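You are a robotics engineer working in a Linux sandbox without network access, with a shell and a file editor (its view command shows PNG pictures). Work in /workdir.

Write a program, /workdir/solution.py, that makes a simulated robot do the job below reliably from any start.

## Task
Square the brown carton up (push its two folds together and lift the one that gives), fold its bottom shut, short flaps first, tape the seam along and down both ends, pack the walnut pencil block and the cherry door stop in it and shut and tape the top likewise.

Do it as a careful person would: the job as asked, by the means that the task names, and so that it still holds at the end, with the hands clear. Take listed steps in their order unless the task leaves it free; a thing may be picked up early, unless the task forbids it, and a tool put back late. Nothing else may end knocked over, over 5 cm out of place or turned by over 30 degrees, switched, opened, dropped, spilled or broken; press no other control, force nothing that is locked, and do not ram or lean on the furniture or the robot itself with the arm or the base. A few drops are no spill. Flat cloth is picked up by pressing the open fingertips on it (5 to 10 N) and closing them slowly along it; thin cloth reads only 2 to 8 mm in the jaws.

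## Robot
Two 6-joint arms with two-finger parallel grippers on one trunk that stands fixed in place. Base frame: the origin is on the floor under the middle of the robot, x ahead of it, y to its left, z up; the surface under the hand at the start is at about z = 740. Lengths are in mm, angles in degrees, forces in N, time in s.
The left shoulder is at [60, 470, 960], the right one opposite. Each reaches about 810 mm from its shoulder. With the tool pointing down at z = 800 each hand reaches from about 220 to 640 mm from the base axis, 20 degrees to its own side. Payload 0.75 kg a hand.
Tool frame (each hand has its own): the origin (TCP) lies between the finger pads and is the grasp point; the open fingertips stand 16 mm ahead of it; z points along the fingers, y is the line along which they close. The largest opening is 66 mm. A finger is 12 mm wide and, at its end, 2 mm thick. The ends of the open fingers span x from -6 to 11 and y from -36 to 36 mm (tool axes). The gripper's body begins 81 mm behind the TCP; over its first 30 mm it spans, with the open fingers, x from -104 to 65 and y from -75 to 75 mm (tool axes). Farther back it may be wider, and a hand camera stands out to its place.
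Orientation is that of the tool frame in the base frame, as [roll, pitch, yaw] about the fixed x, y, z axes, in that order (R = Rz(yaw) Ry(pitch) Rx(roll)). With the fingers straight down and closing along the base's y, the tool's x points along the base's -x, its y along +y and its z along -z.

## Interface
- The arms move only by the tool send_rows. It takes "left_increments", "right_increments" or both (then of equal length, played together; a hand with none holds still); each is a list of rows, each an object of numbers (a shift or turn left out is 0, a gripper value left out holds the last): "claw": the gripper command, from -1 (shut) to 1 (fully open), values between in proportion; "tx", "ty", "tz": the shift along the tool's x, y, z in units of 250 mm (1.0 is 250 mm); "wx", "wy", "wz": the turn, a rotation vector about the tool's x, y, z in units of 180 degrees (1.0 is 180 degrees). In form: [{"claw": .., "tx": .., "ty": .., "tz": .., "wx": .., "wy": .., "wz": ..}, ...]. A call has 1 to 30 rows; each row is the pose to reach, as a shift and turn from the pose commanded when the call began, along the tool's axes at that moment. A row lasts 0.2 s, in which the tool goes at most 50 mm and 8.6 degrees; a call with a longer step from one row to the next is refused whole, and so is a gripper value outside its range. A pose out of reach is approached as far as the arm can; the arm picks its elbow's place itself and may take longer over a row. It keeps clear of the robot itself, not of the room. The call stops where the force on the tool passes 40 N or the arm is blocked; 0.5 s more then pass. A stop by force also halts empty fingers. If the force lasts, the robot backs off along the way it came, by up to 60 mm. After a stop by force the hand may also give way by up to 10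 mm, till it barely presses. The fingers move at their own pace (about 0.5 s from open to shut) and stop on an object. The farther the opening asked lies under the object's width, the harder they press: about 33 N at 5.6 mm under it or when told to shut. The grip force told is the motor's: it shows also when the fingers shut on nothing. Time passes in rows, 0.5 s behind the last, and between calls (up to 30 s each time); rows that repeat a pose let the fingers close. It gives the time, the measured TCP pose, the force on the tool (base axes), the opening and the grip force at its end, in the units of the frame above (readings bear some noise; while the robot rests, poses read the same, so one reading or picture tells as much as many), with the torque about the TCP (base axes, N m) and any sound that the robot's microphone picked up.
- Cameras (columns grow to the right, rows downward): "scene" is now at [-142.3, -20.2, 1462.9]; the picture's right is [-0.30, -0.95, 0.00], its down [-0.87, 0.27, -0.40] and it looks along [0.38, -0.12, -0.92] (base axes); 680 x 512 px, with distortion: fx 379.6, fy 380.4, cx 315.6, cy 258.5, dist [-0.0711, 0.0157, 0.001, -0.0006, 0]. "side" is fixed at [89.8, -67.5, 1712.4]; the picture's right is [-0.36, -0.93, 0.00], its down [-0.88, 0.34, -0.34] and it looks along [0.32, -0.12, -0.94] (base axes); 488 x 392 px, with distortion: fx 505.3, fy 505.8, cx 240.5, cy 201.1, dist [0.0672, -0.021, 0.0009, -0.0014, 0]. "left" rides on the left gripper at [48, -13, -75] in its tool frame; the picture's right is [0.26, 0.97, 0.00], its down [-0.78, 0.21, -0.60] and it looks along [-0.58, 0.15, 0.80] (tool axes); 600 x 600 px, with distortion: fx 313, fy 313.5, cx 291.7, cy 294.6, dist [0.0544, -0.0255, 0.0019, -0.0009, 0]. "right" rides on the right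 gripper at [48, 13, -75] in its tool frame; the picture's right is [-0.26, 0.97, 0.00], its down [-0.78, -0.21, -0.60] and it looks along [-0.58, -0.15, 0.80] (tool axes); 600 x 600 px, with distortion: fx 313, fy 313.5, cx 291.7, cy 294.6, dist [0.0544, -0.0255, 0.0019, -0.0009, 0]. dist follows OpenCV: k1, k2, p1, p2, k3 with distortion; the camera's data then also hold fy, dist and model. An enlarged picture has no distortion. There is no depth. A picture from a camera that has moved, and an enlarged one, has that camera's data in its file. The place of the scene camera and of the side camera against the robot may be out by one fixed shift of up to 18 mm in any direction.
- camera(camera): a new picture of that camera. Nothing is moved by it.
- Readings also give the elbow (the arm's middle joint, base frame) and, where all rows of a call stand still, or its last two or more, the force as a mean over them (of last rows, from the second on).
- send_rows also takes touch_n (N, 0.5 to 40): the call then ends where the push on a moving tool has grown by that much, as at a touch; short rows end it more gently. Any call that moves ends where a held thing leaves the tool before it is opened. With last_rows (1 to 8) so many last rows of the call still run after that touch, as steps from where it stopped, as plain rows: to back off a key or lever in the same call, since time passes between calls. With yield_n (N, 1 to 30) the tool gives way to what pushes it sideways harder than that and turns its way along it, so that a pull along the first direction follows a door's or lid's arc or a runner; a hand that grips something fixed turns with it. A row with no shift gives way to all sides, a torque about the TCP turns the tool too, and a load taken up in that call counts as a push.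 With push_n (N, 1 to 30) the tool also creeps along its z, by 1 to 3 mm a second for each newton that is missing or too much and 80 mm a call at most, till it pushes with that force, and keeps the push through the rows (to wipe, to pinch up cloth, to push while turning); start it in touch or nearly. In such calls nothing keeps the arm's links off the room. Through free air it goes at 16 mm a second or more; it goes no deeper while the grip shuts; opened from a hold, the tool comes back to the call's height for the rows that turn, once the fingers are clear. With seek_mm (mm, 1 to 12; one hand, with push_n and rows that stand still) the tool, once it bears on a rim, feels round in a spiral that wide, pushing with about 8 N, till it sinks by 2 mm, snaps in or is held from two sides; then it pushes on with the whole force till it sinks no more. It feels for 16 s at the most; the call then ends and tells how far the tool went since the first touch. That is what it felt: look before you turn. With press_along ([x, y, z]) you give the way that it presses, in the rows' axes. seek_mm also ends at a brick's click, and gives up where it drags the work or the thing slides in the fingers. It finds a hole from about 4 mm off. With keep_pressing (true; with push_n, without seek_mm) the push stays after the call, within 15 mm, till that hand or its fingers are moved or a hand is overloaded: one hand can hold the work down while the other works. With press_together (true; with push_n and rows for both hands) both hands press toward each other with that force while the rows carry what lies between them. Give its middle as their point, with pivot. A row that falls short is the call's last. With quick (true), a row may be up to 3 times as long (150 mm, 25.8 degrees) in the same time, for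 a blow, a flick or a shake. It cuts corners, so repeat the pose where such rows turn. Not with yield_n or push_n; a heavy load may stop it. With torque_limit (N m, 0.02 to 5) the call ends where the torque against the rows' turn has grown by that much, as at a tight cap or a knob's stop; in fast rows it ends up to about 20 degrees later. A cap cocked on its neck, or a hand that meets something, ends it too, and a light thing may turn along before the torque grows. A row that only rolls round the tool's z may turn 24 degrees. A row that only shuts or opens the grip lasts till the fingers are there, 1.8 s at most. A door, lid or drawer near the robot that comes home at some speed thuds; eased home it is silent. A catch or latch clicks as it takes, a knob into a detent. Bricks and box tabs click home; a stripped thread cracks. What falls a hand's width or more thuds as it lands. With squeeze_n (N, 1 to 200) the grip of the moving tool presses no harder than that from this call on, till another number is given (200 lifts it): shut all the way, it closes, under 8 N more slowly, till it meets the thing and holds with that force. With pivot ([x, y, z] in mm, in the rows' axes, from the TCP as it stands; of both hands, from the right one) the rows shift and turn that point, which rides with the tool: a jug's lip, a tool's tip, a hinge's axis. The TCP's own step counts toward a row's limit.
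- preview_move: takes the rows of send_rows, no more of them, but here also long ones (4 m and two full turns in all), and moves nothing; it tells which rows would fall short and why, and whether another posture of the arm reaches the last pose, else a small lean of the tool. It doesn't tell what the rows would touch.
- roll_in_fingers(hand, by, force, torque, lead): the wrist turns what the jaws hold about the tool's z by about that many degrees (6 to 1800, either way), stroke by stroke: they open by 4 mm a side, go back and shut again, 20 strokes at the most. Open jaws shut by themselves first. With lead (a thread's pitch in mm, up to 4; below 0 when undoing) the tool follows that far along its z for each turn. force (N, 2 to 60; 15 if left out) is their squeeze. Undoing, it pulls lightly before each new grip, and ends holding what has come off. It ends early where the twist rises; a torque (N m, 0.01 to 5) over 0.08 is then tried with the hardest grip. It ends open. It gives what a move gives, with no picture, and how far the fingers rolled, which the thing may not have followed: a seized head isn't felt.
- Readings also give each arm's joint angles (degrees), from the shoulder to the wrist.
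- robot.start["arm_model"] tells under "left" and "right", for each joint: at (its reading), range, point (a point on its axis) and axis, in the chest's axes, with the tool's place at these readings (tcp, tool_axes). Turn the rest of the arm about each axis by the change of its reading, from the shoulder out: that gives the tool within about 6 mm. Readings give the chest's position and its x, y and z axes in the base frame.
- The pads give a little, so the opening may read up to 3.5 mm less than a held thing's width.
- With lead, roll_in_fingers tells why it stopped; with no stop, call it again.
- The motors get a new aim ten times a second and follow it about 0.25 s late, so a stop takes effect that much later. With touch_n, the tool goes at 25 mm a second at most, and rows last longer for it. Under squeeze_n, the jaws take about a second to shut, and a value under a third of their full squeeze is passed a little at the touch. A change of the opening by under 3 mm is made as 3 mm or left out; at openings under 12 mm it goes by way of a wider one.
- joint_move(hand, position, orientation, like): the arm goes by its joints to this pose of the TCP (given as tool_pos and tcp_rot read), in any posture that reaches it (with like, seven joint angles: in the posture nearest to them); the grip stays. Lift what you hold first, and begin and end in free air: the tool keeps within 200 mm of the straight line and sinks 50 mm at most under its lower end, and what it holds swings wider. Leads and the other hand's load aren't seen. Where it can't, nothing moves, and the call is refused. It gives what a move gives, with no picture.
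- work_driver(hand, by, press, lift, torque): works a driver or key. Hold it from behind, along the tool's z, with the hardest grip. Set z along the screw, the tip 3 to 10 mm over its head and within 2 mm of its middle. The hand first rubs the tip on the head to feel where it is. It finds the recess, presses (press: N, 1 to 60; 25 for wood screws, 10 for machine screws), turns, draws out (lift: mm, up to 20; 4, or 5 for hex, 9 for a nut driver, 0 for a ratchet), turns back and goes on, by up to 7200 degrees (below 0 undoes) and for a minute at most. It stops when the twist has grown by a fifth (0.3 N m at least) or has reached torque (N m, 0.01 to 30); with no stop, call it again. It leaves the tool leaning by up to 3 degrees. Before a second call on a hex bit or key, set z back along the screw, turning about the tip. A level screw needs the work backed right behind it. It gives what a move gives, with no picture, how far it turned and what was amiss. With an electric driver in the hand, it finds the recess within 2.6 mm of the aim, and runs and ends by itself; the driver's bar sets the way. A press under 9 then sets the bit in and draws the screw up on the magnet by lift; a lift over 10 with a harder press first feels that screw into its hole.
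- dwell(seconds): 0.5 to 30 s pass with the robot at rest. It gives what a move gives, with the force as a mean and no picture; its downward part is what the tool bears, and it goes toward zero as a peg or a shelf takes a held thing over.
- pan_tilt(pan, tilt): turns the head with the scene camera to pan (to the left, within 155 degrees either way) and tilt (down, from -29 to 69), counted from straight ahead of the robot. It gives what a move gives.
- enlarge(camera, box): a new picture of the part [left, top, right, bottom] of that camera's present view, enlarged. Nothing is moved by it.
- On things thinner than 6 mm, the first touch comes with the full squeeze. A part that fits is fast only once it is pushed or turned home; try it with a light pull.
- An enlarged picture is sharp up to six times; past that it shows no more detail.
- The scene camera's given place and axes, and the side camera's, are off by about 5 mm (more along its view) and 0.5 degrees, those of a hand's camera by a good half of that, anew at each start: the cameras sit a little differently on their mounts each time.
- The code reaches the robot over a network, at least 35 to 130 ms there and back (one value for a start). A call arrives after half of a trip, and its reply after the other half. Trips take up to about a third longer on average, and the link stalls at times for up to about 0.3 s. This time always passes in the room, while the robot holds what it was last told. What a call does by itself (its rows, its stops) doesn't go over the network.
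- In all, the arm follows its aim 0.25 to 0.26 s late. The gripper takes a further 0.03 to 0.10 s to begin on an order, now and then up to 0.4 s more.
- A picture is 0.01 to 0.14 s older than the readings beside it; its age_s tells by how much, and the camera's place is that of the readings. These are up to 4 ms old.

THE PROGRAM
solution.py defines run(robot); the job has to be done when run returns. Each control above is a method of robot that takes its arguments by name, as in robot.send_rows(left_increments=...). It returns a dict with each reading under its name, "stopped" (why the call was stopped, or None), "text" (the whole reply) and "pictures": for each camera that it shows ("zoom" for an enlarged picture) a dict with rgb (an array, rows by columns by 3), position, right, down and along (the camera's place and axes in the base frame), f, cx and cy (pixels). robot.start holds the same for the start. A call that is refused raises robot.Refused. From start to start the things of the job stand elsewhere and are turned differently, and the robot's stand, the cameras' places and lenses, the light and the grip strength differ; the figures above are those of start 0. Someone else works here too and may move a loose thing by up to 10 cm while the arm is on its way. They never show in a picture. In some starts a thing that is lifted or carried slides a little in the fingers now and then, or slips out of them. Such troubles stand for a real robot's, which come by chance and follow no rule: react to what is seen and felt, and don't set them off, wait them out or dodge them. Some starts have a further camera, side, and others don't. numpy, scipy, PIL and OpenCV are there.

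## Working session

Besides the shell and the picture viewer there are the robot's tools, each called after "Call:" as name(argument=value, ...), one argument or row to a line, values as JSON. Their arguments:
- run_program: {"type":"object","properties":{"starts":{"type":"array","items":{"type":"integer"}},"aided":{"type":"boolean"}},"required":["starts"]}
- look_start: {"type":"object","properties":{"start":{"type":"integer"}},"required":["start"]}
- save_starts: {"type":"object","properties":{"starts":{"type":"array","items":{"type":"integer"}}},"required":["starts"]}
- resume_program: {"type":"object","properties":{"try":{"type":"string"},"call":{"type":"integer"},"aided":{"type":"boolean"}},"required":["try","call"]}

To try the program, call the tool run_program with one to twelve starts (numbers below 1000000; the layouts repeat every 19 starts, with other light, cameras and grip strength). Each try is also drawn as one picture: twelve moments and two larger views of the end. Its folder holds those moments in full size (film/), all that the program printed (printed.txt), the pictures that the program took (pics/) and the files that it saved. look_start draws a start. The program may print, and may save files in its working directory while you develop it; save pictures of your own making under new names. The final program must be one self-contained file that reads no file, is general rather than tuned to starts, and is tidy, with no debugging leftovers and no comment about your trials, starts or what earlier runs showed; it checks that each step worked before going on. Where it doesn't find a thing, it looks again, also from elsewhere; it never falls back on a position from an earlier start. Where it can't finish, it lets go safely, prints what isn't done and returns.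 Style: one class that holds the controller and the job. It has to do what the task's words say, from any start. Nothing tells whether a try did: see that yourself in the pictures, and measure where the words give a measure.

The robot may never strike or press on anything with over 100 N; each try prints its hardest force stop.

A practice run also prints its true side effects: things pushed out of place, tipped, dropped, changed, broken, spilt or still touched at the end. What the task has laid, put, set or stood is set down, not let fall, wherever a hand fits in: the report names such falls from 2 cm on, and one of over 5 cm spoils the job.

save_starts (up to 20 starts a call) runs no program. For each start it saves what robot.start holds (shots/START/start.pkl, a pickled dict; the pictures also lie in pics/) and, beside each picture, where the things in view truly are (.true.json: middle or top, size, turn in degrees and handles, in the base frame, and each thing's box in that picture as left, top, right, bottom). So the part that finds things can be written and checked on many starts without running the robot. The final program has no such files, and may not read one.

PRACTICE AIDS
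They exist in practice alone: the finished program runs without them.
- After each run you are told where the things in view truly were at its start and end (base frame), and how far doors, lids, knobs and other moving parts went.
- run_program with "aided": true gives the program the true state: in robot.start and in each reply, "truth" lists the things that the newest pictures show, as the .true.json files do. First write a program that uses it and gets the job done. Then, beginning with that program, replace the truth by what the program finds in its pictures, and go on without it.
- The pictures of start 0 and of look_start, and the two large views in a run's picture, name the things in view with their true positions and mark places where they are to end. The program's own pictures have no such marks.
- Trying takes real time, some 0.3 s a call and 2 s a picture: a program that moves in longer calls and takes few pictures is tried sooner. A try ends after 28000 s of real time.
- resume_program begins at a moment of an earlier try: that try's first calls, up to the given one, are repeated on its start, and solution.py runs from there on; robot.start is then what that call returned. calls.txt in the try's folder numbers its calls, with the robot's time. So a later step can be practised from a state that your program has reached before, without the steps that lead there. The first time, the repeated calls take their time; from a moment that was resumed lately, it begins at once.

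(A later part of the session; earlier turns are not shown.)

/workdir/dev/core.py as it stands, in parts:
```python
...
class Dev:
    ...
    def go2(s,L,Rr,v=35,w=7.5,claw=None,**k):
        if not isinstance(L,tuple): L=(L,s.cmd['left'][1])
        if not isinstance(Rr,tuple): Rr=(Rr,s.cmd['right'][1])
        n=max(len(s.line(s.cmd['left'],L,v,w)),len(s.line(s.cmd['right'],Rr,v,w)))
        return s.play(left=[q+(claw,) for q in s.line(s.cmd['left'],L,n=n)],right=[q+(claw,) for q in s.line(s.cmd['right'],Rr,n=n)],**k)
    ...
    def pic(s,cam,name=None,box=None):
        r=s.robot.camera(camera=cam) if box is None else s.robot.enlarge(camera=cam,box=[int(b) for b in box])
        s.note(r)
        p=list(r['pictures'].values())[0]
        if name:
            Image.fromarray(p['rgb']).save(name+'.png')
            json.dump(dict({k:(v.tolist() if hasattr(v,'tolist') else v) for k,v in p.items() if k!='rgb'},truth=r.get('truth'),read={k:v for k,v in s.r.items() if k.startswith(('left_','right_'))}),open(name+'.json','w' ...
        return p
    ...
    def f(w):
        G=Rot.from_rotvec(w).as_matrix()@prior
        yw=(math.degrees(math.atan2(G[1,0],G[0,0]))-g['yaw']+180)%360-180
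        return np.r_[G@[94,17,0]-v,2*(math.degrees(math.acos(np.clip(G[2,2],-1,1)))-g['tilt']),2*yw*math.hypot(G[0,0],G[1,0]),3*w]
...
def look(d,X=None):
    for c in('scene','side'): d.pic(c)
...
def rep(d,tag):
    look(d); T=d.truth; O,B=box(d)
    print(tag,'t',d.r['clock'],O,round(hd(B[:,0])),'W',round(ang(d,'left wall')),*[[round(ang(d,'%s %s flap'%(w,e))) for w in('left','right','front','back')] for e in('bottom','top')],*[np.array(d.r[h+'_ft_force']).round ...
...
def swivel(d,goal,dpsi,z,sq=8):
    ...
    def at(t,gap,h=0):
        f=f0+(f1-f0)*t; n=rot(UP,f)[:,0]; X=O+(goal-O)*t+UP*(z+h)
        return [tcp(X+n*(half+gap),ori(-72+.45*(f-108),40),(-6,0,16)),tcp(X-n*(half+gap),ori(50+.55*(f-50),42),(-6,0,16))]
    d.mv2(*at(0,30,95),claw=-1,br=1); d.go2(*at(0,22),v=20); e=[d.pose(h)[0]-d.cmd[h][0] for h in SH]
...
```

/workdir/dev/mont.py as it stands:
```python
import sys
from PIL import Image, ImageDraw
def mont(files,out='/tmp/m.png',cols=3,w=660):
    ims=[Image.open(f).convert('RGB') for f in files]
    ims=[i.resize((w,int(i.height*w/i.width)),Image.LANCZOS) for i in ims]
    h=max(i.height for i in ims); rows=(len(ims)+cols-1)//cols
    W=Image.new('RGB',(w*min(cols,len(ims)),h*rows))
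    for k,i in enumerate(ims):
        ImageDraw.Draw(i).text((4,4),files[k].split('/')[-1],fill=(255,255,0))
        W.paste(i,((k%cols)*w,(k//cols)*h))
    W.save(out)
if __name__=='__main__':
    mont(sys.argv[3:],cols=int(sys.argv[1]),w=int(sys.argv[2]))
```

```bash
cd /workdir/dev; cat e40.py; echo ------; cat e38.py; echo -----; cat mk.sh; echo ----; cat dry.py
```

```text
def run(robot):
    d=Dev(robot); todo=268-191
    d.go2(d.cmd['left'][0]+UP*30,d.cmd['right'][0]+UP*30)
    for i in range(3):
        todo-=swivel(d,(380,-140),todo,872)
        if abs(todo)<8: break
    d.go('right',d.cmd['right'][0]+[0,-100,30]); d.save('turned')
    look(d); O,B=box(d); O=O*[1,1,0]; u=unit(B[:,0]*[1,1,0]); u=u if u[1]<0 else -u; w=np.cross(UP,u); P=lambda s,t,h:O+s*u+t*w+(916+h)*UP
    RL=ori(hd(u)+12,45); d.mv('left',tcp(P(-75,0,70),RL,(11,0,16)),claw=1); d.go('left',tcp(P(-75,0,25),RL,(11,0,16)),v=15); e=settle(d,'left',d.cmd['left']); d.go('left',tcp(P(-75,0,-10)+e,RL,(11,0,16)),v=8); press(d,20,['left']); rep(d,'held')
    inline(d); q=gunat(d,P(-20,0,75),25,u); print(ik('right',*q)); d.mv('right',gunat(d,P(130,0,80),25,u)); d.go('right',q); d.pic('right','a'); d.pic('left','b'); d.pic('scene','c'); roller(d,P,u,w,'at'); d.save('inline')
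------
def run(robot):
    d=Dev(robot); P,u,w=seam(d); d.pic('right'); d.v.pop('heard',''); Gun(d).fit(); d.go('left',d.cmd['left'][0]-UP*10,v=5)
    o=np.zeros(3); G=lambda s,z,al:gunat(d,P(s+o[0],o[1],z+o[2]),al,u); R=lambda t=None:roller(d,P,u,w,t)
    d.go('right',G(100,45,45),G(20,45,45),G(-20,45,25),G(-40,45,3),v=10,w=3); R('at'); Gun(d).fit(); d.go('right',G(-40,28,3),v=6); Y=R('at'); o[1]-=Y[1]
    for z in(14,6,-2,-10):
        d.go('right',G(-40,z,3),v=4); Y=R(z)
        if d.r['right_ft_force'][2]>4: break
    for s in(-10,25,60,95,115,130):
        d.go('right',G(s,z,3),v=6); Y=R(s); o[1]-=np.clip(.6*Y[1],-5,5); z-=np.clip(4-d.r['right_ft_force'][2],-3,3) if s<90 else 0
        if s==95: z=6
        if Y[0]>118: break
    d.zoom('side',P(50,0,0),70,'a'); d.save('end')
    d.go('right',G(130,15,3),v=5); q=ik('right',*G(135,10,68),br=-1); print(q,ik('right',*d.cmd['right'],br=-1))
    d.go('right',G(130,-5,10),G(135,-10,30),G(135,0,50),G(135,5,68),v=5,w=2.5); Y=R('tilted'); o+=np.clip([135,0,5]-Y,-25,25)
    d.go('right',G(128,-8,68),v=5); R('set'); d.zoom('side',P(80,0,0),50,'b'); d.save('set')
    for s in(110,98,88): d.go('right',G(s,-8,68),v=5); Y=R(s); o[1]-=np.clip(.6*Y[1],-5,5)
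    for z in(-25,-42,-60): d.go('right',G(s,z,68),v=5); Y=R(z); o[1]-=np.clip(.6*Y[1],-5,5)
    d.zoom('side',P(80,0,0),50,'c'); d.save('down')
    for s,al in((125,68),(125,50),(135,35),(160,35),(200,35),(240,35)):
        d.go('right',G(s,-55,al),v=8,w=2.5); got='snap' in d.v.get('heard',''); R(s)
        if got: break
    d.zoom('side',P(80,0,0),50,'d'); d.go('right',d.cmd['right'][0]-w*100+UP*40); d.zoom('scene',P(50,0,0),70,'e'); d.save('away')
-----
#!/bin/bash
# mk.sh eN.py [state.pkl]
cd /workdir/dev; cat core.py "$1" > ../solution.py
if [ -n "$2" ]; then echo "STATE='$(base64 -w0 /workdir/runs/$2.pkl)'" >> ../solution.py; fi
python3 -c "import ast;ast.parse(open('/workdir/solution.py').read())"
----
"""dry.py [start]: run solution.py against a perfect kinematic robot"""
import sys,os,pickle,json,runpy,base64,tempfile
import numpy as np
os.chdir(tempfile.mkdtemp())
M=runpy.run_path('/workdir/solution.py'); G=M['run'].__globals__
n=int(sys.argv[1]) if len(sys.argv)>1 else 15
class Fake:
    class Refused(Exception): pass
    def __init__(s):
        s.r=pickle.load(open(f'/workdir/shots/{n}/start.pkl','rb')); s.pics=s.r['pictures']
        s.r['truth']=json.load(open(f'/workdir/shots/{n}/pics/000_scene.true.json'))['things']
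        s.p={h:(np.array(s.r[h+'_tool_pos']),G['rpy2R'](s.r[h+'_tcp_rot'])) for h in('left','right')}
        if G.get('STATE'):
            st=pickle.loads(base64.b64decode(G['STATE'])); s.p=dict(st['cmd']); s.r.update(st.get('r',{})); s.r['truth']=list(st['truth'].values())
        s.b={h:1 if s.r[h+'_joint angles'][5]>0 else -1 for h in s.p}
        s.start=s.rep()
    def rep(s,**k):
        r=dict(s.r,stopped=None,text='',**k)
        for h,(p,R) in s.p.items():
            r[h+'_tool_pos']=list(p); r[h+'_tcp_rot']=list(G['R2rpy'](R)); q=G['ik'](h,p,R,br=s.b[h]); r[h+'_joint angles']=list(np.insert(q,2,0))
            r[h+'_ft_force']=[0,0,float(max(0,3*(741-(p+16*R[:,2])[2])))]
        return r
    def send_rows(s,**a):
        for h in s.p:
            rows=a.get(h+'_increments')
            if rows:
                w=rows[-1]; p,R=s.p[h]
                s.p[h]=(p+R@np.array([w['tx'],w['ty'],w['tz']])*250,R@G['Rot'].from_rotvec(np.array([w['wx'],w['wy'],w['wz']])*np.pi).as_matrix())
        return s.rep()
    def joint_move(s,hand,position,orientation,like=None,**k):
        if like: s.b[hand]=1 if like[5]>0 else -1
        s.p[hand]=(np.array(position),G['rpy2R'](orientation)); return s.rep()
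    def camera(s,camera): return s.rep(pictures={camera:s.pics[camera]})
    def enlarge(s,camera,box): return s.rep(pictures={'zoom':s.pics[camera]})
    def __getattr__(s,k): return lambda **a:s.rep()
import io,contextlib
o=io.StringIO()
try:
    with contextlib.redirect_stdout(o): M['run'](Fake())
    print('dry ok'); print(''.join(l for l in o.getvalue().splitlines(True) if len(sys.argv)>2 and any(k in l for k in sys.argv[2:])))
except Exception as e:
    import traceback; print(o.getvalue()[-400:]); print(''.join(traceback.format_exc().splitlines(True)[-9:]))
```

```bash
cd /workdir/dev; sed -n 318,370p core.py; cat m.sh; cat e11.py; echo -----; cat e14.py; echo ----; cat e16.py
```

```text
    look(d); O,B=box(d); u=unit([B[0,0],B[1,0],0]); u=u if u[1]<0 else -u; hd=math.degrees(math.atan2(u[1],u[0]))
    def at(h,phi,r=50,gap=0):
        n=-u if h=='left' else u; a=math.radians(phi); D=-math.sin(a)*n+math.cos(a)*UP; N=math.cos(a)*n+math.sin(a)*UP
        R=ori(hd+(0 if h=='left' else 180),float(np.interp(phi,[90,140],[45,62])))
        off=min([(-6,0,16),(11,0,16)],key=lambda o:(R@o)@N)
        return tcp(np.array([O[0],O[1],zh])+105*n+r*D+(3.4+gap)*N,R,off)
    d.mv2(at('left',0,90,70),at('right',0,90,70),claw=claw(54),br=[(at('left',f),at('right',f)) for f in(0,45,90,120,150)]); d.go2(at('left',0,50,20),at('right',0,50,20),v=15)
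    e={h:d.pose(h)[0]-d.cmd[h][0] for h in SH}; print(e)
    def sweep(ph,gap=0):
        d.play(**{h:[(p-e[h],R) for f in ph for p,R in[at(h,f,np.interp(f,[90,140],[50,42]),gap)]] for h in SH})
    d.go2(*[(p-e[h],R) for h in SH for p,R in[at(h,0)]],v=6); last=0
    for top in tops:
        sweep(np.arange(last,top+1,5)); look(d); d.walls('bent %d'%top); print(d.r['left_ft_force'],d.r['right_ft_force'],d.pose('left')[0]-d.cmd['left'][0]-e['left'],d.pose('right')[0]-d.cmd['right'][0]-e['right']); d.zoom('scene',[O[0],O[1],920],90,'s%d'%top)
        if abs(ang(d,'left wall')-90)>30: raise RuntimeError('collapsed')
        last=max(0,top-70); sweep(np.arange(top,last-1,-5)); look(d); d.walls('rest')
    d.go2(d.cmd['left'][0]-u*50+UP*70,d.cmd['right'][0]+u*50+UP*70)

def corners(d,rhos,z=885):
    look(d); O,B=box(d); T=d.truth; a=unit(np.array(T['brown carton back wall']['centre'])-O)
    D=105*B[:,0]+75*a; D=unit([D[0],D[1],0]); D=D if D[1]<0 else -D; hd=math.degrees(math.atan2(D[1],D[0])); O[2]=z
    def at(r,dz=0): return tcp(O-r*D+dz*UP,ori(hd,32),(-6,0,16)),tcp(O+r*D+dz*UP,ori(hd+180,32),(-6,0,16))
    d.mv2(*at(215,90),claw=claw(42),br=[at(175),at(130),at(85)]); d.go2(*at(175),v=20); d.show()
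    for r in rhos: d.go2(*at(r),v=6); look(d); d.walls(r)
    d.go2(*at(170),v=6); d.go2(*at(215,90)); look(d); d.walls('rest')
def boxes(h,w):
    sg=1 if h=='right' else -1; B=[('rail',(-20,20),(-77,77),(-100,-76)),('d405',(-120,-65),(-25,25),(-137,-93)),('cube',(40,65),(13*sg-12,13*sg+12),(-98,-75)),('body',(-60,30),(-25,25),(-230,-100))]
    for f in(1/3,2/3,1):
        for s_ in(1,-1): B.append(('fing',(-6-20*f,11+14*f*f),tuple(sorted((s_*w/2,s_*(w/2+2+20*f)))),(16-65*f,16-65*(f-1/3))))
    return B
def cloud(B,step=12):
    return [(b[0],boxpts(*b[1:],[int((v[1]-v[0])/step)+2 for v in b[1:]])) for b in B]
def gap(A,pa,Ra,B,pb,Rb):
    best=(999,'')
    for na,P in cloud(A):
        Q=(P@Ra.T+pa-pb)@Rb
        for b in B:
            lo,hi=np.array(b[1:]).T; D=np.linalg.norm(np.maximum(np.maximum(lo-Q,Q-hi),0),axis=1).min()
            if D<best[0]: best=(round(D),na+'-'+b[0])
    return best
def hands_gap(L,Rr,wl=0,wr=0): return gap(boxes('left',wl),*L,boxes('right',wr),*Rr)
def upright(d):
    look(d); O,B=box(d); u=unit([B[0,0],B[1,0],0]); u=u if u[1]<0 else -u
    return np.array([O[0],O[1],0]),u,np.cross(UP,u),math.degrees(math.atan2(u[1],u[0]))
def longwall(d,O,w,side):
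    b=np.array(d.truth['brown carton back wall']['centre']); b[2]=0
    return b if (b-O)@w*side>0 else 2*O-b
def pinch(d,h,X,u,g=25):
    s=1 if h=='left' else -1; g=math.radians(g); z=-UP*math.cos(g)+s*u*math.sin(g)
    R=frame(z,x=s*u); a=tcp(X-z*75,R); b=tcp(X,R)
    br=max((1,-1),key=lambda v:rate(h,[a,b],v)); print('pinch',h,br,rate(h,[a,b],br))
    d.mv(h,a,claw=1,br=br); d.go(h,tcp(X-z*45,R),v=15); e=d.pose(h)[0]-d.cmd[h][0]; d.go(h,(b[0]-e,R),v=12); d.grip(h,-1,n=4); d.show('pinched',[h])
def shortpose(h,H,n,phi,r,gap=0,skew=0,elev=None):
    a=math.radians(phi); D=-math.sin(a)*n+math.cos(a)*UP; N=math.cos(a)*n+math.sin(a)*UP
#!/bin/bash
# m.sh cols width names...  (latest run)
cd /workdir; R=$(ls -d runs/* | tail -1); c=$1; w=$2; shift 2; F=""
for n in "$@"; do [ -f $R/$n.png ] && F="$F $R/$n.png"; done
rm -f /tmp/m.png; echo $F; python3 dev/mont.py $c $w $F
def run(robot):
    d=Dev(robot)
    d.note(d.robot.pan_tilt(pan=-8,tilt=55))
    def cf():
        c=np.array(d.truth['brown carton']['centre']); a=math.radians(d.truth['brown carton']['yaw']); u=np.array([math.cos(a),math.sin(a),0]); c[2]=0
        w=np.array([-u[1],u[0],0]); return (lambda s,t,z:c+(s-105)*u+t*w+z*UP),u,math.degrees(a)
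    W=lambda:d.truth['brown carton left wall']['now'] if d.r['text'] else 90
    P,u,hd=cf(); RL=ori(-70,62); RR=ori(70,62); oL=oR=(11,0,16)
    d.mv2(tcp(P(40,0,830),RL,oL),tcp(P(260,0,830),RR,oR),claw=-1)
    d.go2(tcp(P(40,0,760),RL,oL),tcp(P(260,0,762),RR,oR),v=20); d.go2(tcp(P(40,0,746),RL,oL),tcp(P(260,0,750),RR,oR),v=8); d.show('press')
    d.go2(tcp([410,20-40,746],RL,oL),tcp([410,20-260,750],RR,oR),v=8); d.show('drag')
    d.go2(d.cmd['left'][0]+70*UP,d.cmd['right'][0]+70*UP); d.walls()
    P,u,hd=cf(); off={'left':(2.5,0,16),'right':(2.5,0,16)}
    RL=ori(hd+10,58,-90); RR=ori(hd+180-20,56); oL=oR=(2.5,0,16)
    d.mv2(tcp(P(-16,0,820),RL,oL),tcp(P(378,0,820),RR,oR)); d.show('',q=True)
    d.go2(tcp(P(-16,0,762),RL,oL),tcp(P(378,0,766),RR,oR),v=20)
    zl=floor(d,'left',P(-16,0,0),RL,oL); zr=floor(d,'right',P(378,0,0),RR,oR,z0=757); print('floor',zl,zr)
    tipz=lambda h:d.tip(h)[2]
    for dzl,dzr in ((1,1),(1,3),(3,0)):
        P,u,hd=cf()
        d.go2(tcp(P(-14,0,765),RL,oL),tcp(P(378,0,769),RR,oR),v=10)
        want={'left':zl+dzl+.5,'right':zr+dzr+.5}; z={h:v+3 for h,v in want.items()}
        for i in range(3):
            d.go2(tcp(P(-12,0,z['left']),RL,oL),tcp(P(376,0,z['right']),RR,oR),v=5)
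            for h in z: z[h]-=0.8*(tipz(h)-want[h])
        print('heights',tipz('left')-zl,tipz('right')-zr)
        q={h:joints(d.r,h) for h in z}
        L0=tcp(P(-2,0,z['left']),RL,oL); R0=tcp(P(367,0,z['right']),RR,oR)
        d.go2(L0,R0,v=3)
        def step(F,lift):
            dirn=unit(360*u+lift*UP)
            d.go2(give('left',L0[0],RL,F*dirn,q['left']),give('right',R0[0]+lift*UP,RR,-F*dirn,q['right']),v=3)
            print(F,lift,'z',round(tipz('left')-zl,1),round(tipz('right')-zr,1),'gap',round(np.linalg.norm(d.pose('left')[0]-d.pose('right')[0])),d.r['left_ft_force'],d.r['right_ft_force'],W())
        for F,lift in((12,0),(18,15),(24,22),(26,35)):
            step(F,lift)
            if d.r['stopped']: return
        if W()>6: break
        step(12,0); step(0,0); d.walls()
    else: return
    def Cp(th,r=150):
        a=math.radians(th); return R0[0]+(r*math.cos(a)-150)*u+(r*math.sin(a)-5)*UP
    for th,F in ((25,15),(38,9),(52,5),(66,2)):
        d.go2(give('left',*L0,F*u,q['left']),give('right',Cp(th)+[0,0,6],RR,-F*u,q['right']),v=8); d.walls(th)
        if W()<th-15: return
    d.v.update(L0=L0,R0=R0,u=u); d.save('s66')
    RL2=ori(hd+10,42,-90)
    d.go2(tcp(d.cmd['left'][0]+RL@oL,RL2,oL),(Cp(80,145)+[0,0,6],RR),v=8); d.walls(80)
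    d.go('left',d.cmd['left'][0]+[0,0,12],d.cmd['left'][0]+[-10,150,110]); d.walls('free')
    for th in (90,100,110,120,135):
        d.go('right',Cp(th,142)+[0,0,4],v=8); d.walls(th)
    d.pic('scene','over'); d.save('over')
    d.go('right',*[Cp(t,142)+[0,-8,10] for t in (120,105,90,75,60)],v=8); d.walls('rel')
    d.go('right',d.cmd['right'][0]+[0,-50,60]); d.walls('rel')
    d.pic('scene','e'); d.save('e')
-----
def run(robot):
    d=Dev(robot); d.pic('scene'); L0,R0,u=d.v['L0'],d.v['R0'],d.v['u']; RR=R0[1]
    def Cp(th,r=150):
        a=math.radians(th); return R0[0]+(r*math.cos(a)-150)*u+(r*math.sin(a)-5)*UP
    d.go('right',*[Cp(t)+[0,0,6] for t in (55,45,35,25,15)],v=8); d.go('right',d.cmd['right'][0]+25*u,d.cmd['right'][0]+25*u+70*UP); d.walls('rel')
    P,u,hd=cframe(d); th0=ang(d,'left wall')
    R=ori(hd+180-28,45,-90); W=50; up=(2.5,W/2*np.sign(R[2,1]),16)
    def V(th,dz,back=0):
        a=math.radians(th); s=210+150*math.cos(a)-31-(min(35,35/math.tan(a)) if th<=90 else 35/math.tan(a))+back
        return tcp(P(s,8,749+147*math.sin(a)+dz),R,up)
    d.mv('right',V(th0,60,50),claw=claw(W)); d.go('right',V(th0,12,50),V(th0,12,10),v=10); d.show('',q=True); d.walls()
    d.go('right',*[V(t,12) for t in (35,45,55)],v=8); d.walls(55); d.zoom('scene',P(200,0,820),110,'a')
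    RL=ori(hd+10,48,-90); oL=(2.5,0,16)
    d.go('left',tcp(L0[0]+L0[1]@oL+[0,0,1],RL,oL))
    for t in (70,80,90):
        d.go('right',V(t,12),v=8); d.walls(t)
    d.show()
    for dz in (6,2,-2,-6,-10,-14):
        d.go('right',V(90,dz),v=8); print(dz,d.r['right_ft_force'],ang(d,'left wall'))
        if d.r['right_ft_force'][2]>7: break
    d.zoom('scene',P(200,0,820),110,'b'); d.save('v90')
    d.go('left',d.cmd['left'][0]-u*12+UP*8,d.cmd['left'][0]-u*80+UP*110,d.cmd['left'][0]-u*200+UP*160); d.walls('free')
    for t in (100,110,120,130,140):
        d.go('right',V(t,dz+min(6,(t-90)*.3)),v=8); d.walls(t)
        if ang(d,'left wall')<80: return
    d.show('',['right']); d.save('v140'); d.zoom('scene',P(100,0,820),110,'c')
    for t,e in ((125,8),(110,10),(95,14),(80,25)):
        d.go('right',V(t,dz+e,e),v=8); d.walls(t)
    d.go('right',d.cmd['right'][0]+u*40+UP*40); d.walls('rel'); d.note(d.robot.dwell(seconds=20)); d.pic('scene','d'); d.walls(); d.save('e')
----
def run(robot):
    d=Dev(robot)
    d.mv('left',tcp([330,200,1000],ori(-70,45))); d.sync('left'); d.show()
    standup(d,'bottom',(410,-130),866); d.save('stand'); d.pic('scene','a')
    d.mv('right',tcp([400,-330,1050],ori(90,45)))
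    shortflaps(d,'bottom',912.5,(20,45,90,120,135,150)); d.pic('scene','b'); d.save('short')
```

View /workdir/start0/pics/000_scene.png

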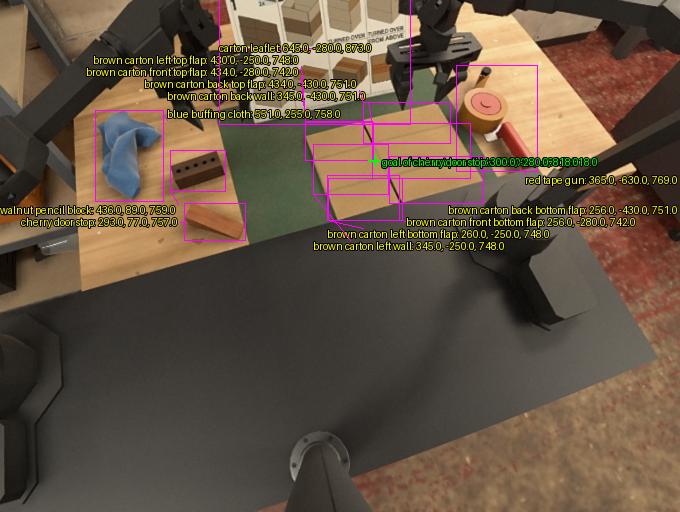

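```bash
cd /workdir/dev; sed -i 's/ori(-72+.45\*(f-108),40)/ori(-72+.45*(f-108),49)/' core.py; ./mk.sh e40.py 054_start15/turned; python3 dry.py 15; sed -n 296,318p core.py
```

```text
p t 489.8 [ 401. -114.  866.] 11 W 92 [90, 90, 90, 90] [-1, 0, 1, -2] [0. 0. 0.] [0. 0. 0.] [ 0. -0.  0.] [ 0. -0.  0.] 0.0
turned 49 t 489.8 [ 401. -114.  866.] 11 W 92 [90, 90, 90, 90] [-1, 0, 1, -2] [0. 0. 0.] [0. 0. 0.] [-0. -0.  0.] [ 0. -0.  0.] 0.0
free t 489.8 [ 401. -114.  866.] 11 W 92 [90, 90, 90, 90] [-1, 0, 1, -2] [0. 0. 0.] [0. 0. 0.] [-0.  0.  0.] [ 0. -0.  0.] 0.0
SAVED turned 477

    RL=ori(hd(u)+12,45); d.mv('left',tcp(P(-75,0,70),RL,(11,0,16)),claw=1); d.go('left',tcp(P(-75,0,25),RL,(11,0,16)),v=15); e=settle(d,'left',d.cmd['left']); d.go('left',tcp(P(-75,0,-10)+e,RL,(11,0,16)),v=8); press(d,20,['left']); rep(d,'held')
                         ~~~~^^^^^^^^^^^^^^^^^^^^^^^^^^^^^^^^^^^^^^^^^^^^^
  File "/workdir/solution.py", line 147, in mv
    return s.play(**{h:[q+(claw,) for q in s.jrows(h,b)]},**k)
                                           ~~~~~~~^^^^^
  File "/workdir/solution.py", line 137, in jrows
    if qb is None or margin(h,qb)<2: raise RuntimeError('unreachable %s %s %s'%(h,b[0],qb))
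                                     ^^^^^^^^^^^^^^^^^^^^^^^^^^^^^^^^^^^^^^^^^^^^^^^^^^^^^^
RuntimeError: unreachable left [ 477.9  -98.6 1005.1] None

    look(d); O,B=box(d); u=unit([B[0,0],B[1,0],0]); w=np.cross(UP,u)
    zt=740+155; edge=O-w*(126 if end=='bottom' else 126); edge[2]=zt
    def R(b,u=u,g=22):
        w=np.cross(UP,u); b,g=math.radians(b),math.radians(g)
        return frame((w*math.cos(b)-UP*math.sin(b))*math.cos(g)-u*math.sin(g),-(w*math.sin(b)+UP*math.cos(b)))
    d.mv('right',tcp(edge-w*30+UP*50,R(22)),claw=1,br=1)
    d.go('right',tcp(edge-w*22+UP*6,R(22)),v=15); e=d.pose('right')[0]-d.cmd['right'][0]
    d.go('right',tcp(edge+w*34-UP*4-e,R(22)),v=10); d.show('in',['right'])
    p0=d.cmd['right'][0]
    d.play(right=[(p0+UP*10*f,R(22),1-2*f) for f in np.linspace(0.15,1,7)]+[(p0+UP*10,R(22),-1)]*2); d.show('shut',['right']); look(d); d.walls()
    if d.r['right_gripper_width']<1: raise RuntimeError('miss')
    g=np.array([goal[0],goal[1],0.]); U=np.array([0,-1.,0]); tip=d.cmd['right'][0]+16*R(22)[:,2]
    d.go('right',tcp([g[0]-60,(tip[1]+g[1])/2,985],R(50,unit(u+U))),tcp(g+[40,0,1005],R(75,U)),tcp(g+[77,0,995],R(90,U)),v=15,w=4); look(d); print('hang',box(d)[0],box(d)[1][:,1]*100); d.walls()
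    dz=np.clip(box(d)[0][2]-zfin,0,40)
    d.go('right',d.cmd['right'][0]-UP*(dz+10),v=6); look(d); print('down',box(d)[0],box(d)[1][:,1]*100); d.show('',['right']); d.walls()
    if end=='bottom':
        b=np.array(d.truth['brown carton back wall']['centre']); L=ori(-80,35)
        at=lambda y,z=885:tcp([b[0]-108,b[1]+108+y,z],L,(-6,0,16))
        d.mv('left',at(120,950),claw=-1); d.go('left',at(95),v=20); d.go('left',at(-45),v=8); look(d); d.walls('pushed')
        d.go('left',at(40),v=8); d.go('left',at(100,970)); look(d); d.walls('left off')
    d.grip('right',0.3); d.go('right',d.cmd['right'][0]+[0,-45,55],v=15); look(d); print('free',box(d)[0],box(d)[1]*100); d.walls()
def shortflaps(d,end,zh,tops):
    look(d); O,B=box(d); u=unit([B[0,0],B[1,0],0]); u=u if u[1]<0 else -u; hd=math.degrees(math.atan2(u[1],u[0]))
```

Call:
resume_program(
  try="054_start15",
  call=433,
  aided=true,
)

```text
start 15: the program crashed; ended at 526 s after 37 calls; force stops 1, the hardest at 40 N; side effects: order back bottom is still touched; picture: runs/055_start15/film.png
truly, at the start (base frame, mm): brown carton middle [445.0, -130.0, 742.0], turned -90.0 degrees; walnut pencil block middle [553.0, 168.0, 759.0], turned -99.0 degrees; brown carton inside top [400.0, -130.0, 818.0], turned -90.0 degrees; cherry door stop middle [381.0, 168.0, 757.0], turned 78.0 degrees; brown carton left bottom flap middle [360.0, -100.0, 748.0], turned to 0.0 degrees (shut 90.0, open 0.0); brown carton front bottom flap middle [356.0, -130.0, 742.0], turned to 0.0 degrees (shut 90.0, open 0.0); brown carton left wall middle [445.0, -100.0, 748.0], turned to 2.0 degrees (shut 90.0, open 0.0); brown carton back bottom flap middle [356.0, -280.0, 751.0], turned to 0.0 degrees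 (shut 90.0, open 0.0); brown carton back wall middle [445.0, -280.0, 751.0], turned to 178.0 degrees (shut 90.0, open 0.0); brown carton right bottom flap middle [360.0, -310.0, 744.0], turned to -0.0 degrees (shut 90.0, open 0.0); brown carton left top flap middle [530.0, -100.0, 748.0], turned to 0.0 degrees (shut 90.0, open 0.0); brown carton front top flap middle [534.0, -130.0, 742.0], turned to 0.0 degrees (shut 90.0, open 0.0); brown carton right wall middle [445.0, -310.0, 744.0], turned to 2.0 degrees (shut 90.0, open 0.0); brown carton back top flap middle [534.0, -280.0, 751.0], turned to 0.0 degrees (shut 90.0, open 0.0); red tape gun middle [465.0, -480.0, 769.0], turned 0.0 degrees; carton leaflet middle [745.0, -130.0, 873.0], turned -90.0 degrees
truly, at the end (base frame, mm): brown carton middle [517.0, -121.0, 866.0], turned 46.0 degrees; walnut pencil block middle [553.0, 168.0, 759.0], turned -99.0 degrees; brown carton inside top [462.0, -68.0, 911.0], turned 46.0 degrees; cherry door stop middle [385.0, 168.0, 757.0], turned 80.0 degrees; brown carton back bottom flap middle [431.0, -44.0, 916.0], turned to 90.3 degrees (shut 90.0, open 0.0); brown carton back wall middle [404.0, -18.0, 866.0], turned to 88.1 degrees (shut 90.0, open 0.0); brown carton left wall middle [386.0, -146.0, 866.0], turned to 91.9 degrees (shut 90.0, open 0.0); brown carton front bottom flap middle [490.0, -95.0, 917.0], turned to 90.3 degrees (shut 90.0, open 0.0); brown carton left bottom flap middle [412.0, -118.0, 913.0], turned to 89.9 degrees (shut 90.0, open 0.0); brown carton left top flap middle [386.0, -147.0, 781.0], turned to -0.8 degrees (shut 90.0, open 0.0); brown carton front top flap middle [518.0, -122.0, 778.0], turned to -0.8 degrees (shut 90.0, open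 0.0); brown carton back top flap middle [399.0, -13.0, 777.0], turned to -10.9 degrees (shut 90.0, open 0.0); red tape gun middle [449.0, -455.0, 769.0], turned 20.0 degrees; carton leaflet middle [745.0, -130.0, 873.0], turned -90.0 degrees
truly, parts that move: brown carton left bottom flap turns from 90 (shut) to 0 (open) degrees: 0 at the start, 0 to 90 on the way, 89.9 at the end; brown carton front bottom flap turns from 90 (shut) to 0 (open) degrees: 0 at the start, 0 to 90.3 on the way, 90.3 at the end; brown carton left wall turns from 90 (shut) to 0 (open) degrees: 2 at the start, 2 to 91.9 on the way, 91.9 at the end; brown carton back bottom flap turns from 90 (shut) to 0 (open) degrees: 0 at the start, 0 to 90.3 on the way, 90.3 at the end; brown carton back wall turns from 90 (shut) to 0 (open) degrees: 178 at the start, 88.1 to 178 on the way, 88.1 at the end; brown carton right bottom flap turns from 90 (shut) to 0 (open) degrees: -0 at the start, -0 to 90 on the way, 90 at the end; brown carton left top flap turns from 90 (shut) to 0 (open) degrees: 0 at the start, -1.1 to 0 on the way, -0.8 at the end; brown carton front top flap turns from 90 (shut) to 0 (open) degrees: 0 at the start, -1.9 to 13.8 on the way, -0.8 at the end
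clamp t 496.5 [ 400. -110.  866.] 9 W 92 [90, 90, 90, 90] [-1, 0, 1, 0] [-4.  7.  0.] [-2. -5.  1.] [ -0.   9. -11.] [ -2. -10.  -6.] 0.0
turned 49 t 502.1 [ 422.  -139.5  866. ] 28 W 92 [90, 90, 90, 90] [-1, 0, 1, 0] [-4.  6.  1.] [-0. -5.  1.] [ -8.   4. -12.] [  6. -15.  -6.] 0.0
free t 505.6 [ 421.5 -138.5  866. ] 28 W 92 [90, 90, 90, 90] [-1, 0, 1, 0] [ 0. -2. -2.] [-0.  0. -2.] [  1.   3. -26.] [ -1.  -0. -21.] 0.0
clamp t 511.0 [ 435. -126.  866.] 24 W 92 [90, 90, 90, 90] [-1, 0, 1, -3] [-4.  8.  0.] [ 4. -3. -0.] [ -2.   6. -12.] [  3. -11. -11.] 0.0
turned 32 t 516.6 [ 441.5 -116.5  866.5] 19 W 92 [90, 90, 90, 90] [-1, 0, 1, -3] [-3.  5. -1.] [-1. -4.  0.] [ -8.   5. -22.] [  5. -13.  -6.] 0.0
free t 520.0 [ 440.5 -114.5  866. ] 17 W 92 [90, 90, 90, 90] [-1, 0, 1, -3] [-0. -1. -2.] [ 1.  0. -0.] [  0.   2. -26.] [ -3.   1. -21.] 0.0
STOP stopped in row 4 (left hand): the force on the tool passed its limit at 40 N (the readings
clamp t 525.1 [ 446.5 -120.5  866. ] 24 W 92 [90, 90, 90, 90] [-1, 0, -1, -12] [ 0. -0.  5.] [ 1. -0. -1.] [0. 0. 0.] [0. 0. 0.] 0.0
Traceback (most recent call last):
  File "solution.py", line 515, in run
    todo-=swivel(d,(380,-140),todo,872)
          ~~~~~~^^^^^^^^^^^^^^^^^^^^^^^
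  File "solution.py", line 508, in swivel
    d.go2(*f(0,-sq),v=6); rep(d,'clamp'); T=np.linspace(0,1,25)[1:]; d.play(**{h:[f(t,-sq)[i] for t in T] for i,h in enumerate(SH)}); rep(d,'turned %d'%(f1-f0))
                                                                     ~~~~~~^^^^^^^^^^^^^^^^^^^^^^^^^^^^^^^^^^^^^^^^^^^^^^^^^^^^^^^^^
  File "solution.py", line 82, in play
    r=s.note(s.robot.send_rows(**a,**k))
             ~~~~~~~~~~~~~~~~~^^^^^^^^^
  File "solution.py", line 33, in g
    return f(**a)
Refused: row 1 steps farther than a row can; nothing moved
```

```bash
cd /workdir; ls runs | tail -3; ls runs/055_start15 runs/055_start15/film | head -40; cat runs/055_start15/printed.txt | head -20; ls runs/007* | head -30
```

```text
053_start15
054_start15
055_start15
runs/055_start15:
calls.txt
film
film.png
log.jsonl
pics
printed.txt
solution.py

runs/055_start15/film:
00_432s.png
01_455s.png
02_480s.png
03_497s.png
04_502s.png
05_506s.png
06_506s.png
07_511s.png
08_517s.png
09_520s.png
10_525s.png
11_526s.png
clamp t 496.5 [ 400. -110.  866.] 9 W 92 [90, 90, 90, 90] [-1, 0, 1, 0] [-4.  7.  0.] [-2. -5.  1.] [ -0.   9. -11.] [ -2. -10.  -6.] 0.0
turned 49 t 502.1 [ 422.  -139.5  866. ] 28 W 92 [90, 90, 90, 90] [-1, 0, 1, 0] [-4.  6.  1.] [-0. -5.  1.] [ -8.   4. -12.] [  6. -15.  -6.] 0.0
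free t 505.6 [ 421.5 -138.5  866. ] 28 W 92 [90, 90, 90, 90] [-1, 0, 1, 0] [ 0. -2. -2.] [-0.  0. -2.] [  1.   3. -26.] [ -1.  -0. -21.] 0.0
clamp t 511.0 [ 435. -126.  866.] 24 W 92 [90, 90, 90, 90] [-1, 0, 1, -3] [-4.  8.  0.] [ 4. -3. -0.] [ -2.   6. -12.] [  3. -11. -11.] 0.0
turned 32 t 516.6 [ 441.5 -116.5  866.5] 19 W 92 [90, 90, 90, 90] [-1, 0, 1, -3] [-3.  5. -1.] [-1. -4.  0.] [ -8.   5. -22.] [  5. -13.  -6.] 0.0
free t 520.0 [ 440.5 -114.5  866. ] 17 W 92 [90, 90, 90, 90] [-1, 0, 1, -3] [-0. -1. -2.] [ 1.  0. -0.] [  0.   2. -26.] [ -3.   1. -21.] 0.0
STOP stopped in row 4 (left hand): the force on the tool passed its limit at 40 N (the readings
clamp t 525.1 [ 446.5 -120.5  866. ] 24 W 92 [90, 90, 90, 90] [-1, 0, -1, -12] [ 0. -0.  5.] [ 1. -0. -1.] [0. 0. 0.] [0. 0. 0.] 0.0
Traceback (most recent call last):
  File "solution.py", line 515, in run
    todo-=swivel(d,(380,-140),todo,872)
          ~~~~~~^^^^^^^^^^^^^^^^^^^^^^^
  File "solution.py", line 508, in swivel
    d.go2(*f(0,-sq),v=6); rep(d,'clamp'); T=np.linspace(0,1,25)[1:]; d.play(**{h:[f(t,-sq)[i] for t in T] for i,h in enumerate(SH)}); rep(d,'turned %d'%(f1-f0))
                                                                     ~~~~~~^^^^^^^^^^^^^^^^^^^^^^^^^^^^^^^^^^^^^^^^^^^^^^^^^^^^^^^^^
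  File "solution.py", line 82, in play
calls.txt
film
film.png
mxview.json
mxview.png
mxview_c.json
mxview_c.png
mxview_h.json
mxview_h.png
pics
printed.txt
solution.py
xview.json
xview.png
xview_c.json
xview_c.png
xview_h.json
xview_h.png
yview.json
yview.png
yview_c.json
yview_c.png
yview_h.json
yview_h.png
```

View /workdir/runs/055_start15/film.png

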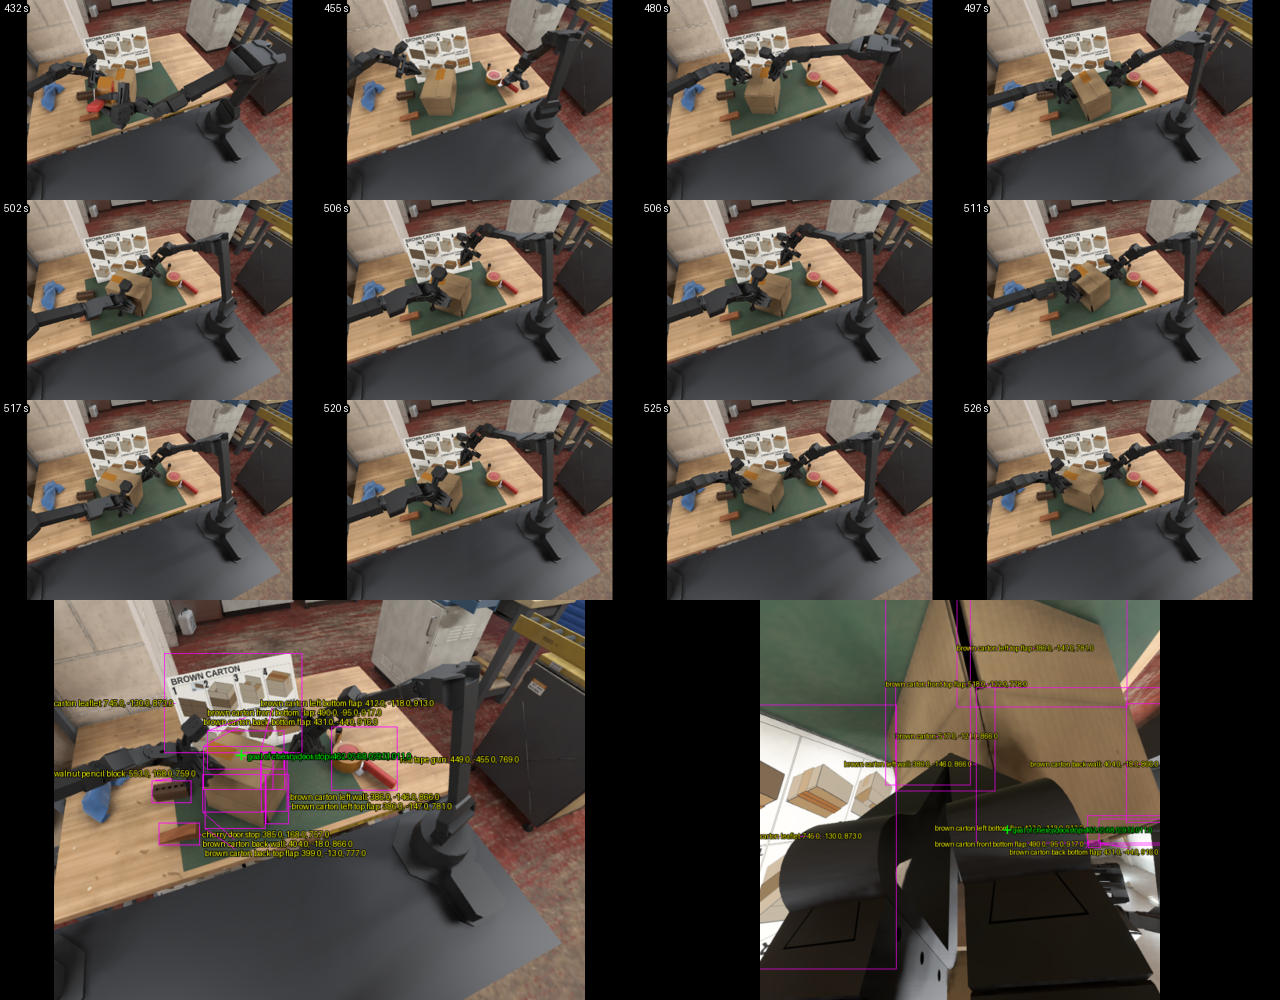

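```bash
cd /workdir; grep -n "def look" -A6 dev/core.py; grep -n "def rate" -A8 dev/core.py; python3 - <<'E'
import pickle
st=pickle.load(open('runs/054_start15/turned.pkl','rb'))
for k,v in st['truth'].items():
    if 'wall' in k or k=='brown carton' or 'inside' in k: print(v)
E
```

```text
266:def look(d,X=None):
267-    for c in('scene','side'): d.pic(c)
268-def turn(d,O,u,F,zend,xend,t0=0,gam=34,W=66,sgn=1):
269-    u=unit([u[0],u[1],0]); w=np.cross(UP,u); g=math.radians(gam); m=(sgn*w-UP)/math.sqrt(2)
270-    def hand(h,O,phi,gap,F=0):
271-        s=1 if h=='left' else -1; z=s*u*math.cos(g)+m*math.sin(g); R=frame(z,x=m); Q=rot(u,-sgn*phi)
272-        p,R=tcp(O-s*u*(108.5+gap),Q@R,(11,0,16) if False else (-6,0,16))
289:def rate(h,poses,br):
290-    Q=[ik(h,p,R,br=br) for p,R in poses]
291-    if any(q is None for q in Q): return -99
292-    Q=np.array(Q); U=np.degrees(np.unwrap(np.radians(Q),axis=0))
293-    return min(margin(h,q) for q in U)
294-def standup(d,end,goal,zfin):
295-    """pinch the upper flap at the near mouth, hang the tube, stand it at goal"""
296-    look(d); O,B=box(d); u=unit([B[0,0],B[1,0],0]); w=np.cross(UP,u)
297-    zt=740+155; edge=O-w*(126 if end=='bottom' else 126); edge[2]=zt
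{'name': 'brown carton', 'centre': [417.0, -189.0, 866.0], 'size': [210.0, 101.0, 4.0], 'yaw': 11.0, 'tilt': 90, 'foot_top_z': [816.0, 917.0]}
{'name': 'brown carton inside', 'top': [403.0, -114.0, 911.0], 'size': [198.0, 138.0], 'yaw': 11.0}
{'name': 'brown carton left wall', 'centre': [296.0, -134.0, 866.0], 'moves': 'turns', 'axis': [0.0, 0.0, 1.0], 'pivot': [281.0, -60.0, 866.0], 'now': 91.9, 'shut_open': [90.0, 0.0]}
{'name': 'brown carton back wall', 'centre': [384.0, -39.0, 866.0], 'moves': 'turns', 'axis': [0.0, 0.0, 1.0], 'pivot': [488.0, -22.0, 866.0], 'now': 88.1, 'shut_open': [90.0, 0.0]}
{'name': 'brown carton right wall', 'centre': [506.0, -94.0, 866.0], 'moves': 'turns', 'axis': [0.0, 0.0, 1.0], 'pivot': [520.0, -168.0, 866.0], 'now': 91.9, 'shut_open': [90.0, 0.0]}
```

```bash
cd /workdir/dev; python3 - <<'E'
s=open('core.py').read()
s=s.replace("""def look(d,X=None):
    for c in('scene','side'): d.pic(c)
""","""def look(d,X=None):
    old=dict(d.truth)
    for c in('scene','side'): d.pic(c)
    T=d.truth; new=lambda k:k in T and T[k] is not old.get(k); L,Rw='brown carton left wall','brown carton right wall'
    for a,b,sg in((L,Rw,1),(Rw,L,-1)):
        if new(a) and not new(b) and abs(T[a]['now']-90)<8:
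            c=np.array(T[a]['centre']); t=unit(np.array(T[a]['pivot'])-c); u=np.cross(t,T[a]['axis'])
            T[b]=dict(T[a],centre=list(c+u*213.5),pivot=list(c+u*213.5-75*t))
    if not(new(L) or new(Rw)): print('STALE')
""")
s=s.replace("""    d.go2(*f(0,-sq),v=6); rep(d,'clamp'); T=""","""    d.go2(*f(0,-sq),v=6)
    if d.r['stopped']: raise RuntimeError('stop')
    rep(d,'clamp'); T=""")
open('core.py','w').write(s)
E
python3 - <<'E'
import numpy as np
def unit(v): v=np.array(v,float); return v/np.linalg.norm(v)
print(np.cross(unit([281-296,-60+134,0]),[0,0,1]), np.cross(unit([520-506,-168+94,0]),[0,0,1]))
E
./mk.sh e40.py 054_start15/turned
```

```text
[ 0.98006798  0.19866243 -0.        ] [-0.98257025 -0.18589167  0.        ]
```

Call:
resume_program(
  try="054_start15",
  call=433,
  aided=true,
)

```text
start 15: the program ran to its end; ended at 567 s after 75 calls; force stops 0; side effects: order back bottom is still touched; order front bottom is still touched; order gun is still touched; picture: runs/056_start15/film.png
truly, at the start (base frame, mm): brown carton middle [445.0, -130.0, 742.0], turned -90.0 degrees; walnut pencil block middle [553.0, 168.0, 759.0], turned -99.0 degrees; brown carton inside top [400.0, -130.0, 818.0], turned -90.0 degrees; cherry door stop middle [381.0, 168.0, 757.0], turned 78.0 degrees; brown carton left bottom flap middle [360.0, -100.0, 748.0], turned to 0.0 degrees (shut 90.0, open 0.0); brown carton front bottom flap middle [356.0, -130.0, 742.0], turned to 0.0 degrees (shut 90.0, open 0.0); brown carton left wall middle [445.0, -100.0, 748.0], turned to 2.0 degrees (shut 90.0, open 0.0); brown carton back bottom flap middle [356.0, -280.0, 751.0], turned to 0.0 degrees (shut 90.0, open 0.0); brown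 carton back wall middle [445.0, -280.0, 751.0], turned to 178.0 degrees (shut 90.0, open 0.0); brown carton right bottom flap middle [360.0, -310.0, 744.0], turned to -0.0 degrees (shut 90.0, open 0.0); brown carton left top flap middle [530.0, -100.0, 748.0], turned to 0.0 degrees (shut 90.0, open 0.0); brown carton front top flap middle [534.0, -130.0, 742.0], turned to 0.0 degrees (shut 90.0, open 0.0); brown carton right wall middle [445.0, -310.0, 744.0], turned to 2.0 degrees (shut 90.0, open 0.0); brown carton back top flap middle [534.0, -280.0, 751.0], turned to 0.0 degrees (shut 90.0, open 0.0); red tape gun middle [465.0, -480.0, 769.0], turned 0.0 degrees; carton leaflet middle [745.0, -130.0, 873.0], turned -90.0 degrees
truly, at the end (base frame, mm): brown carton middle [475.0, -153.0, 866.0], turned 79.0 degrees; walnut pencil block middle [553.0, 168.0, 759.0], turned -99.0 degrees; brown carton inside top [400.0, -138.0, 911.0], turned 79.0 degrees; cherry door stop middle [385.0, 168.0, 757.0], turned 80.0 degrees; brown carton right bottom flap middle [414.0, -73.0, 913.0], turned to 90.0 degrees (shut 90.0, open 0.0); brown carton right wall middle [420.0, -35.0, 866.0], turned to 91.9 degrees (shut 90.0, open 0.0); brown carton front bottom flap middle [437.0, -145.0, 917.0], turned to 90.3 degrees (shut 90.0, open 0.0); brown carton back bottom flap middle [361.0, -135.0, 917.0], turned to 90.2 degrees (shut 90.0, open 0.0); red tape gun middle [410.0, -144.0, 1138.0], turned 69.0 degrees; brown carton back wall middle [323.0, -127.0, 866.0], turned to 88.1 degrees (shut 90.0, open 0.0); brown carton left bottom flap middle [384.0, -207.0, 913.0], turned to 90.0 degrees (shut 90.0, open 0.0); brown carton right top flap middle [420.0, -35.0, 781.0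], turned to 0.0 degrees (shut 90.0, open 0.0); brown carton back top flap middle [323.0, -127.0, 778.0], turned to -0.3 degrees (shut 90.0, open 0.0); brown carton left wall middle [378.0, -245.0, 866.0], turned to 91.9 degrees (shut 90.0, open 0.0); brown carton left top flap middle [378.0, -245.0, 782.0], turned to -1.1 degrees (shut 90.0, open 0.0); carton leaflet middle [745.0, -130.0, 873.0], turned -90.0 degrees
truly, parts that move: brown carton left bottom flap turns from 90 (shut) to 0 (open) degrees: 0 at the start, 0 to 90 on the way, 90 at the end; brown carton front bottom flap turns from 90 (shut) to 0 (open) degrees: 0 at the start, 0 to 90.3 on the way, 90.3 at the end; brown carton left wall turns from 90 (shut) to 0 (open) degrees: 2 at the start, 2 to 91.9 on the way, 91.9 at the end; brown carton back bottom flap turns from 90 (shut) to 0 (open) degrees: 0 at the start, 0 to 90.3 on the way, 90.2 at the end; brown carton back wall turns from 90 (shut) to 0 (open) degrees: 178 at the start, 88.1 to 178 on the way, 88.1 at the end; brown carton right bottom flap turns from 90 (shut) to 0 (open) degrees: -0 at the start, -0 to 90 on the way, 90 at the end; brown carton left top flap turns from 90 (shut) to 0 (open) degrees: 0 at the start, -1.1 to 0 on the way, -1.1 at the end; brown carton front top flap turns from 90 (shut) to 0 (open) degrees: 0 at the start, 0 to 3.5 on the way, 3.5 at the end
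clamp t 496.5 [ 398.4 -106.9  866. ] 9 W 92 [90, 90, 90, 90] [-1, 0, 1, 0] [-4.  7.  0.] [-2. -5.  1.] [  1.   9. -11.] [ -2. -10.  -7.] 0.0
turned 48 t 502.1 [ 403.8 -109.3  866. ] 50 W 92 [90, 90, 90, 90] [-1, 0, 1, 0] [-5.  6.  1.] [-0. -5.  1.] [ -9.   4. -13.] [  6. -15.  -6.] 0.0
free t 505.5 [ 402.1 -106.8  866. ] 50 W 92 [90, 90, 90, 90] [-1, 0, 1, 0] [ 0. -2. -2.] [ 0.  0. -1.] [  1.   3. -26.] [ -1.  -0. -21.] 0.0
clamp t 510.4 [408.6 -96.9 866. ] 42 W 92 [90, 90, 90, 90] [-1, 0, 0, 0] [-5.  8.  0.] [ 7. -2. -2.] [ -8.   4. -12.] [  5. -13. -18.] 0.0
turned 9 t 516.0 [ 384.5 -129.5  866.8] 51 W 92 [90, 90, 90, 90] [-1, 0, 0, 0] [-5.  8.  1.] [ 6. -2. -1.] [-13.   2. -14.] [  7. -13. -17.] 0.0
free t 519.4 [ 381.6 -127.8  866. ] 52 W 92 [90, 90, 90, 90] [-1, 0, 0, 0] [-0. -1. -2.] [ 1.  0. -0.] [  0.   2. -26.] [ -3.   1. -21.] 0.0
clamp t 525.9 [ 382.3 -125.4  866. ] 52 W 92 [90, 90, 90, 90] [-1, 0, 0, 0] [-3.  5.  1.] [-2. -4. -0.] [  3.   8. -11.] [-4. -6. -5.] 0.0
turned 36 t 531.5 [ 394.5 -136.5  866. ] 78 W 92 [90, 90, 90, 90] [-1, 0, 0, 0] [ 4. -1. -1.] [-3. -3.  0.] [  9.  11. -24.] [-3. -5. -6.] 0.0
free t 535.4 [ 394.5 -138.   866. ] 79 W 92 [90, 90, 90, 90] [-1, 0, 0, 0] [-0. -1. -2.] [ 1.  0. -2.] [ -2.   0. -24.] [ -3.  -1. -13.] 0.0
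SAVED turned 477
held t 546.5 [ 399. -140.  866.] 79 W 92 [90, 90, 90, 90] [-1, 0, 4, 0] [ 2. -1. 17.] [ 0.  0. -1.] [ 5. -6. 27.] [-1.  2. -7.] 0.0
rel 90 -21.08970736766286
rel 68.91029263233713 2.0872138272470777
[ 33.5   7.3  50.2  17.2 101.4  50.3]
at roller [-6.2 24.7 71.6] axis [3.2 3. ] al 23 lever [ -61.   31. -233.] F [ 2.1 -3.1 -7.4] M [-0.3 -1.5  0.5] 21.7 
SAVED inline 508
```

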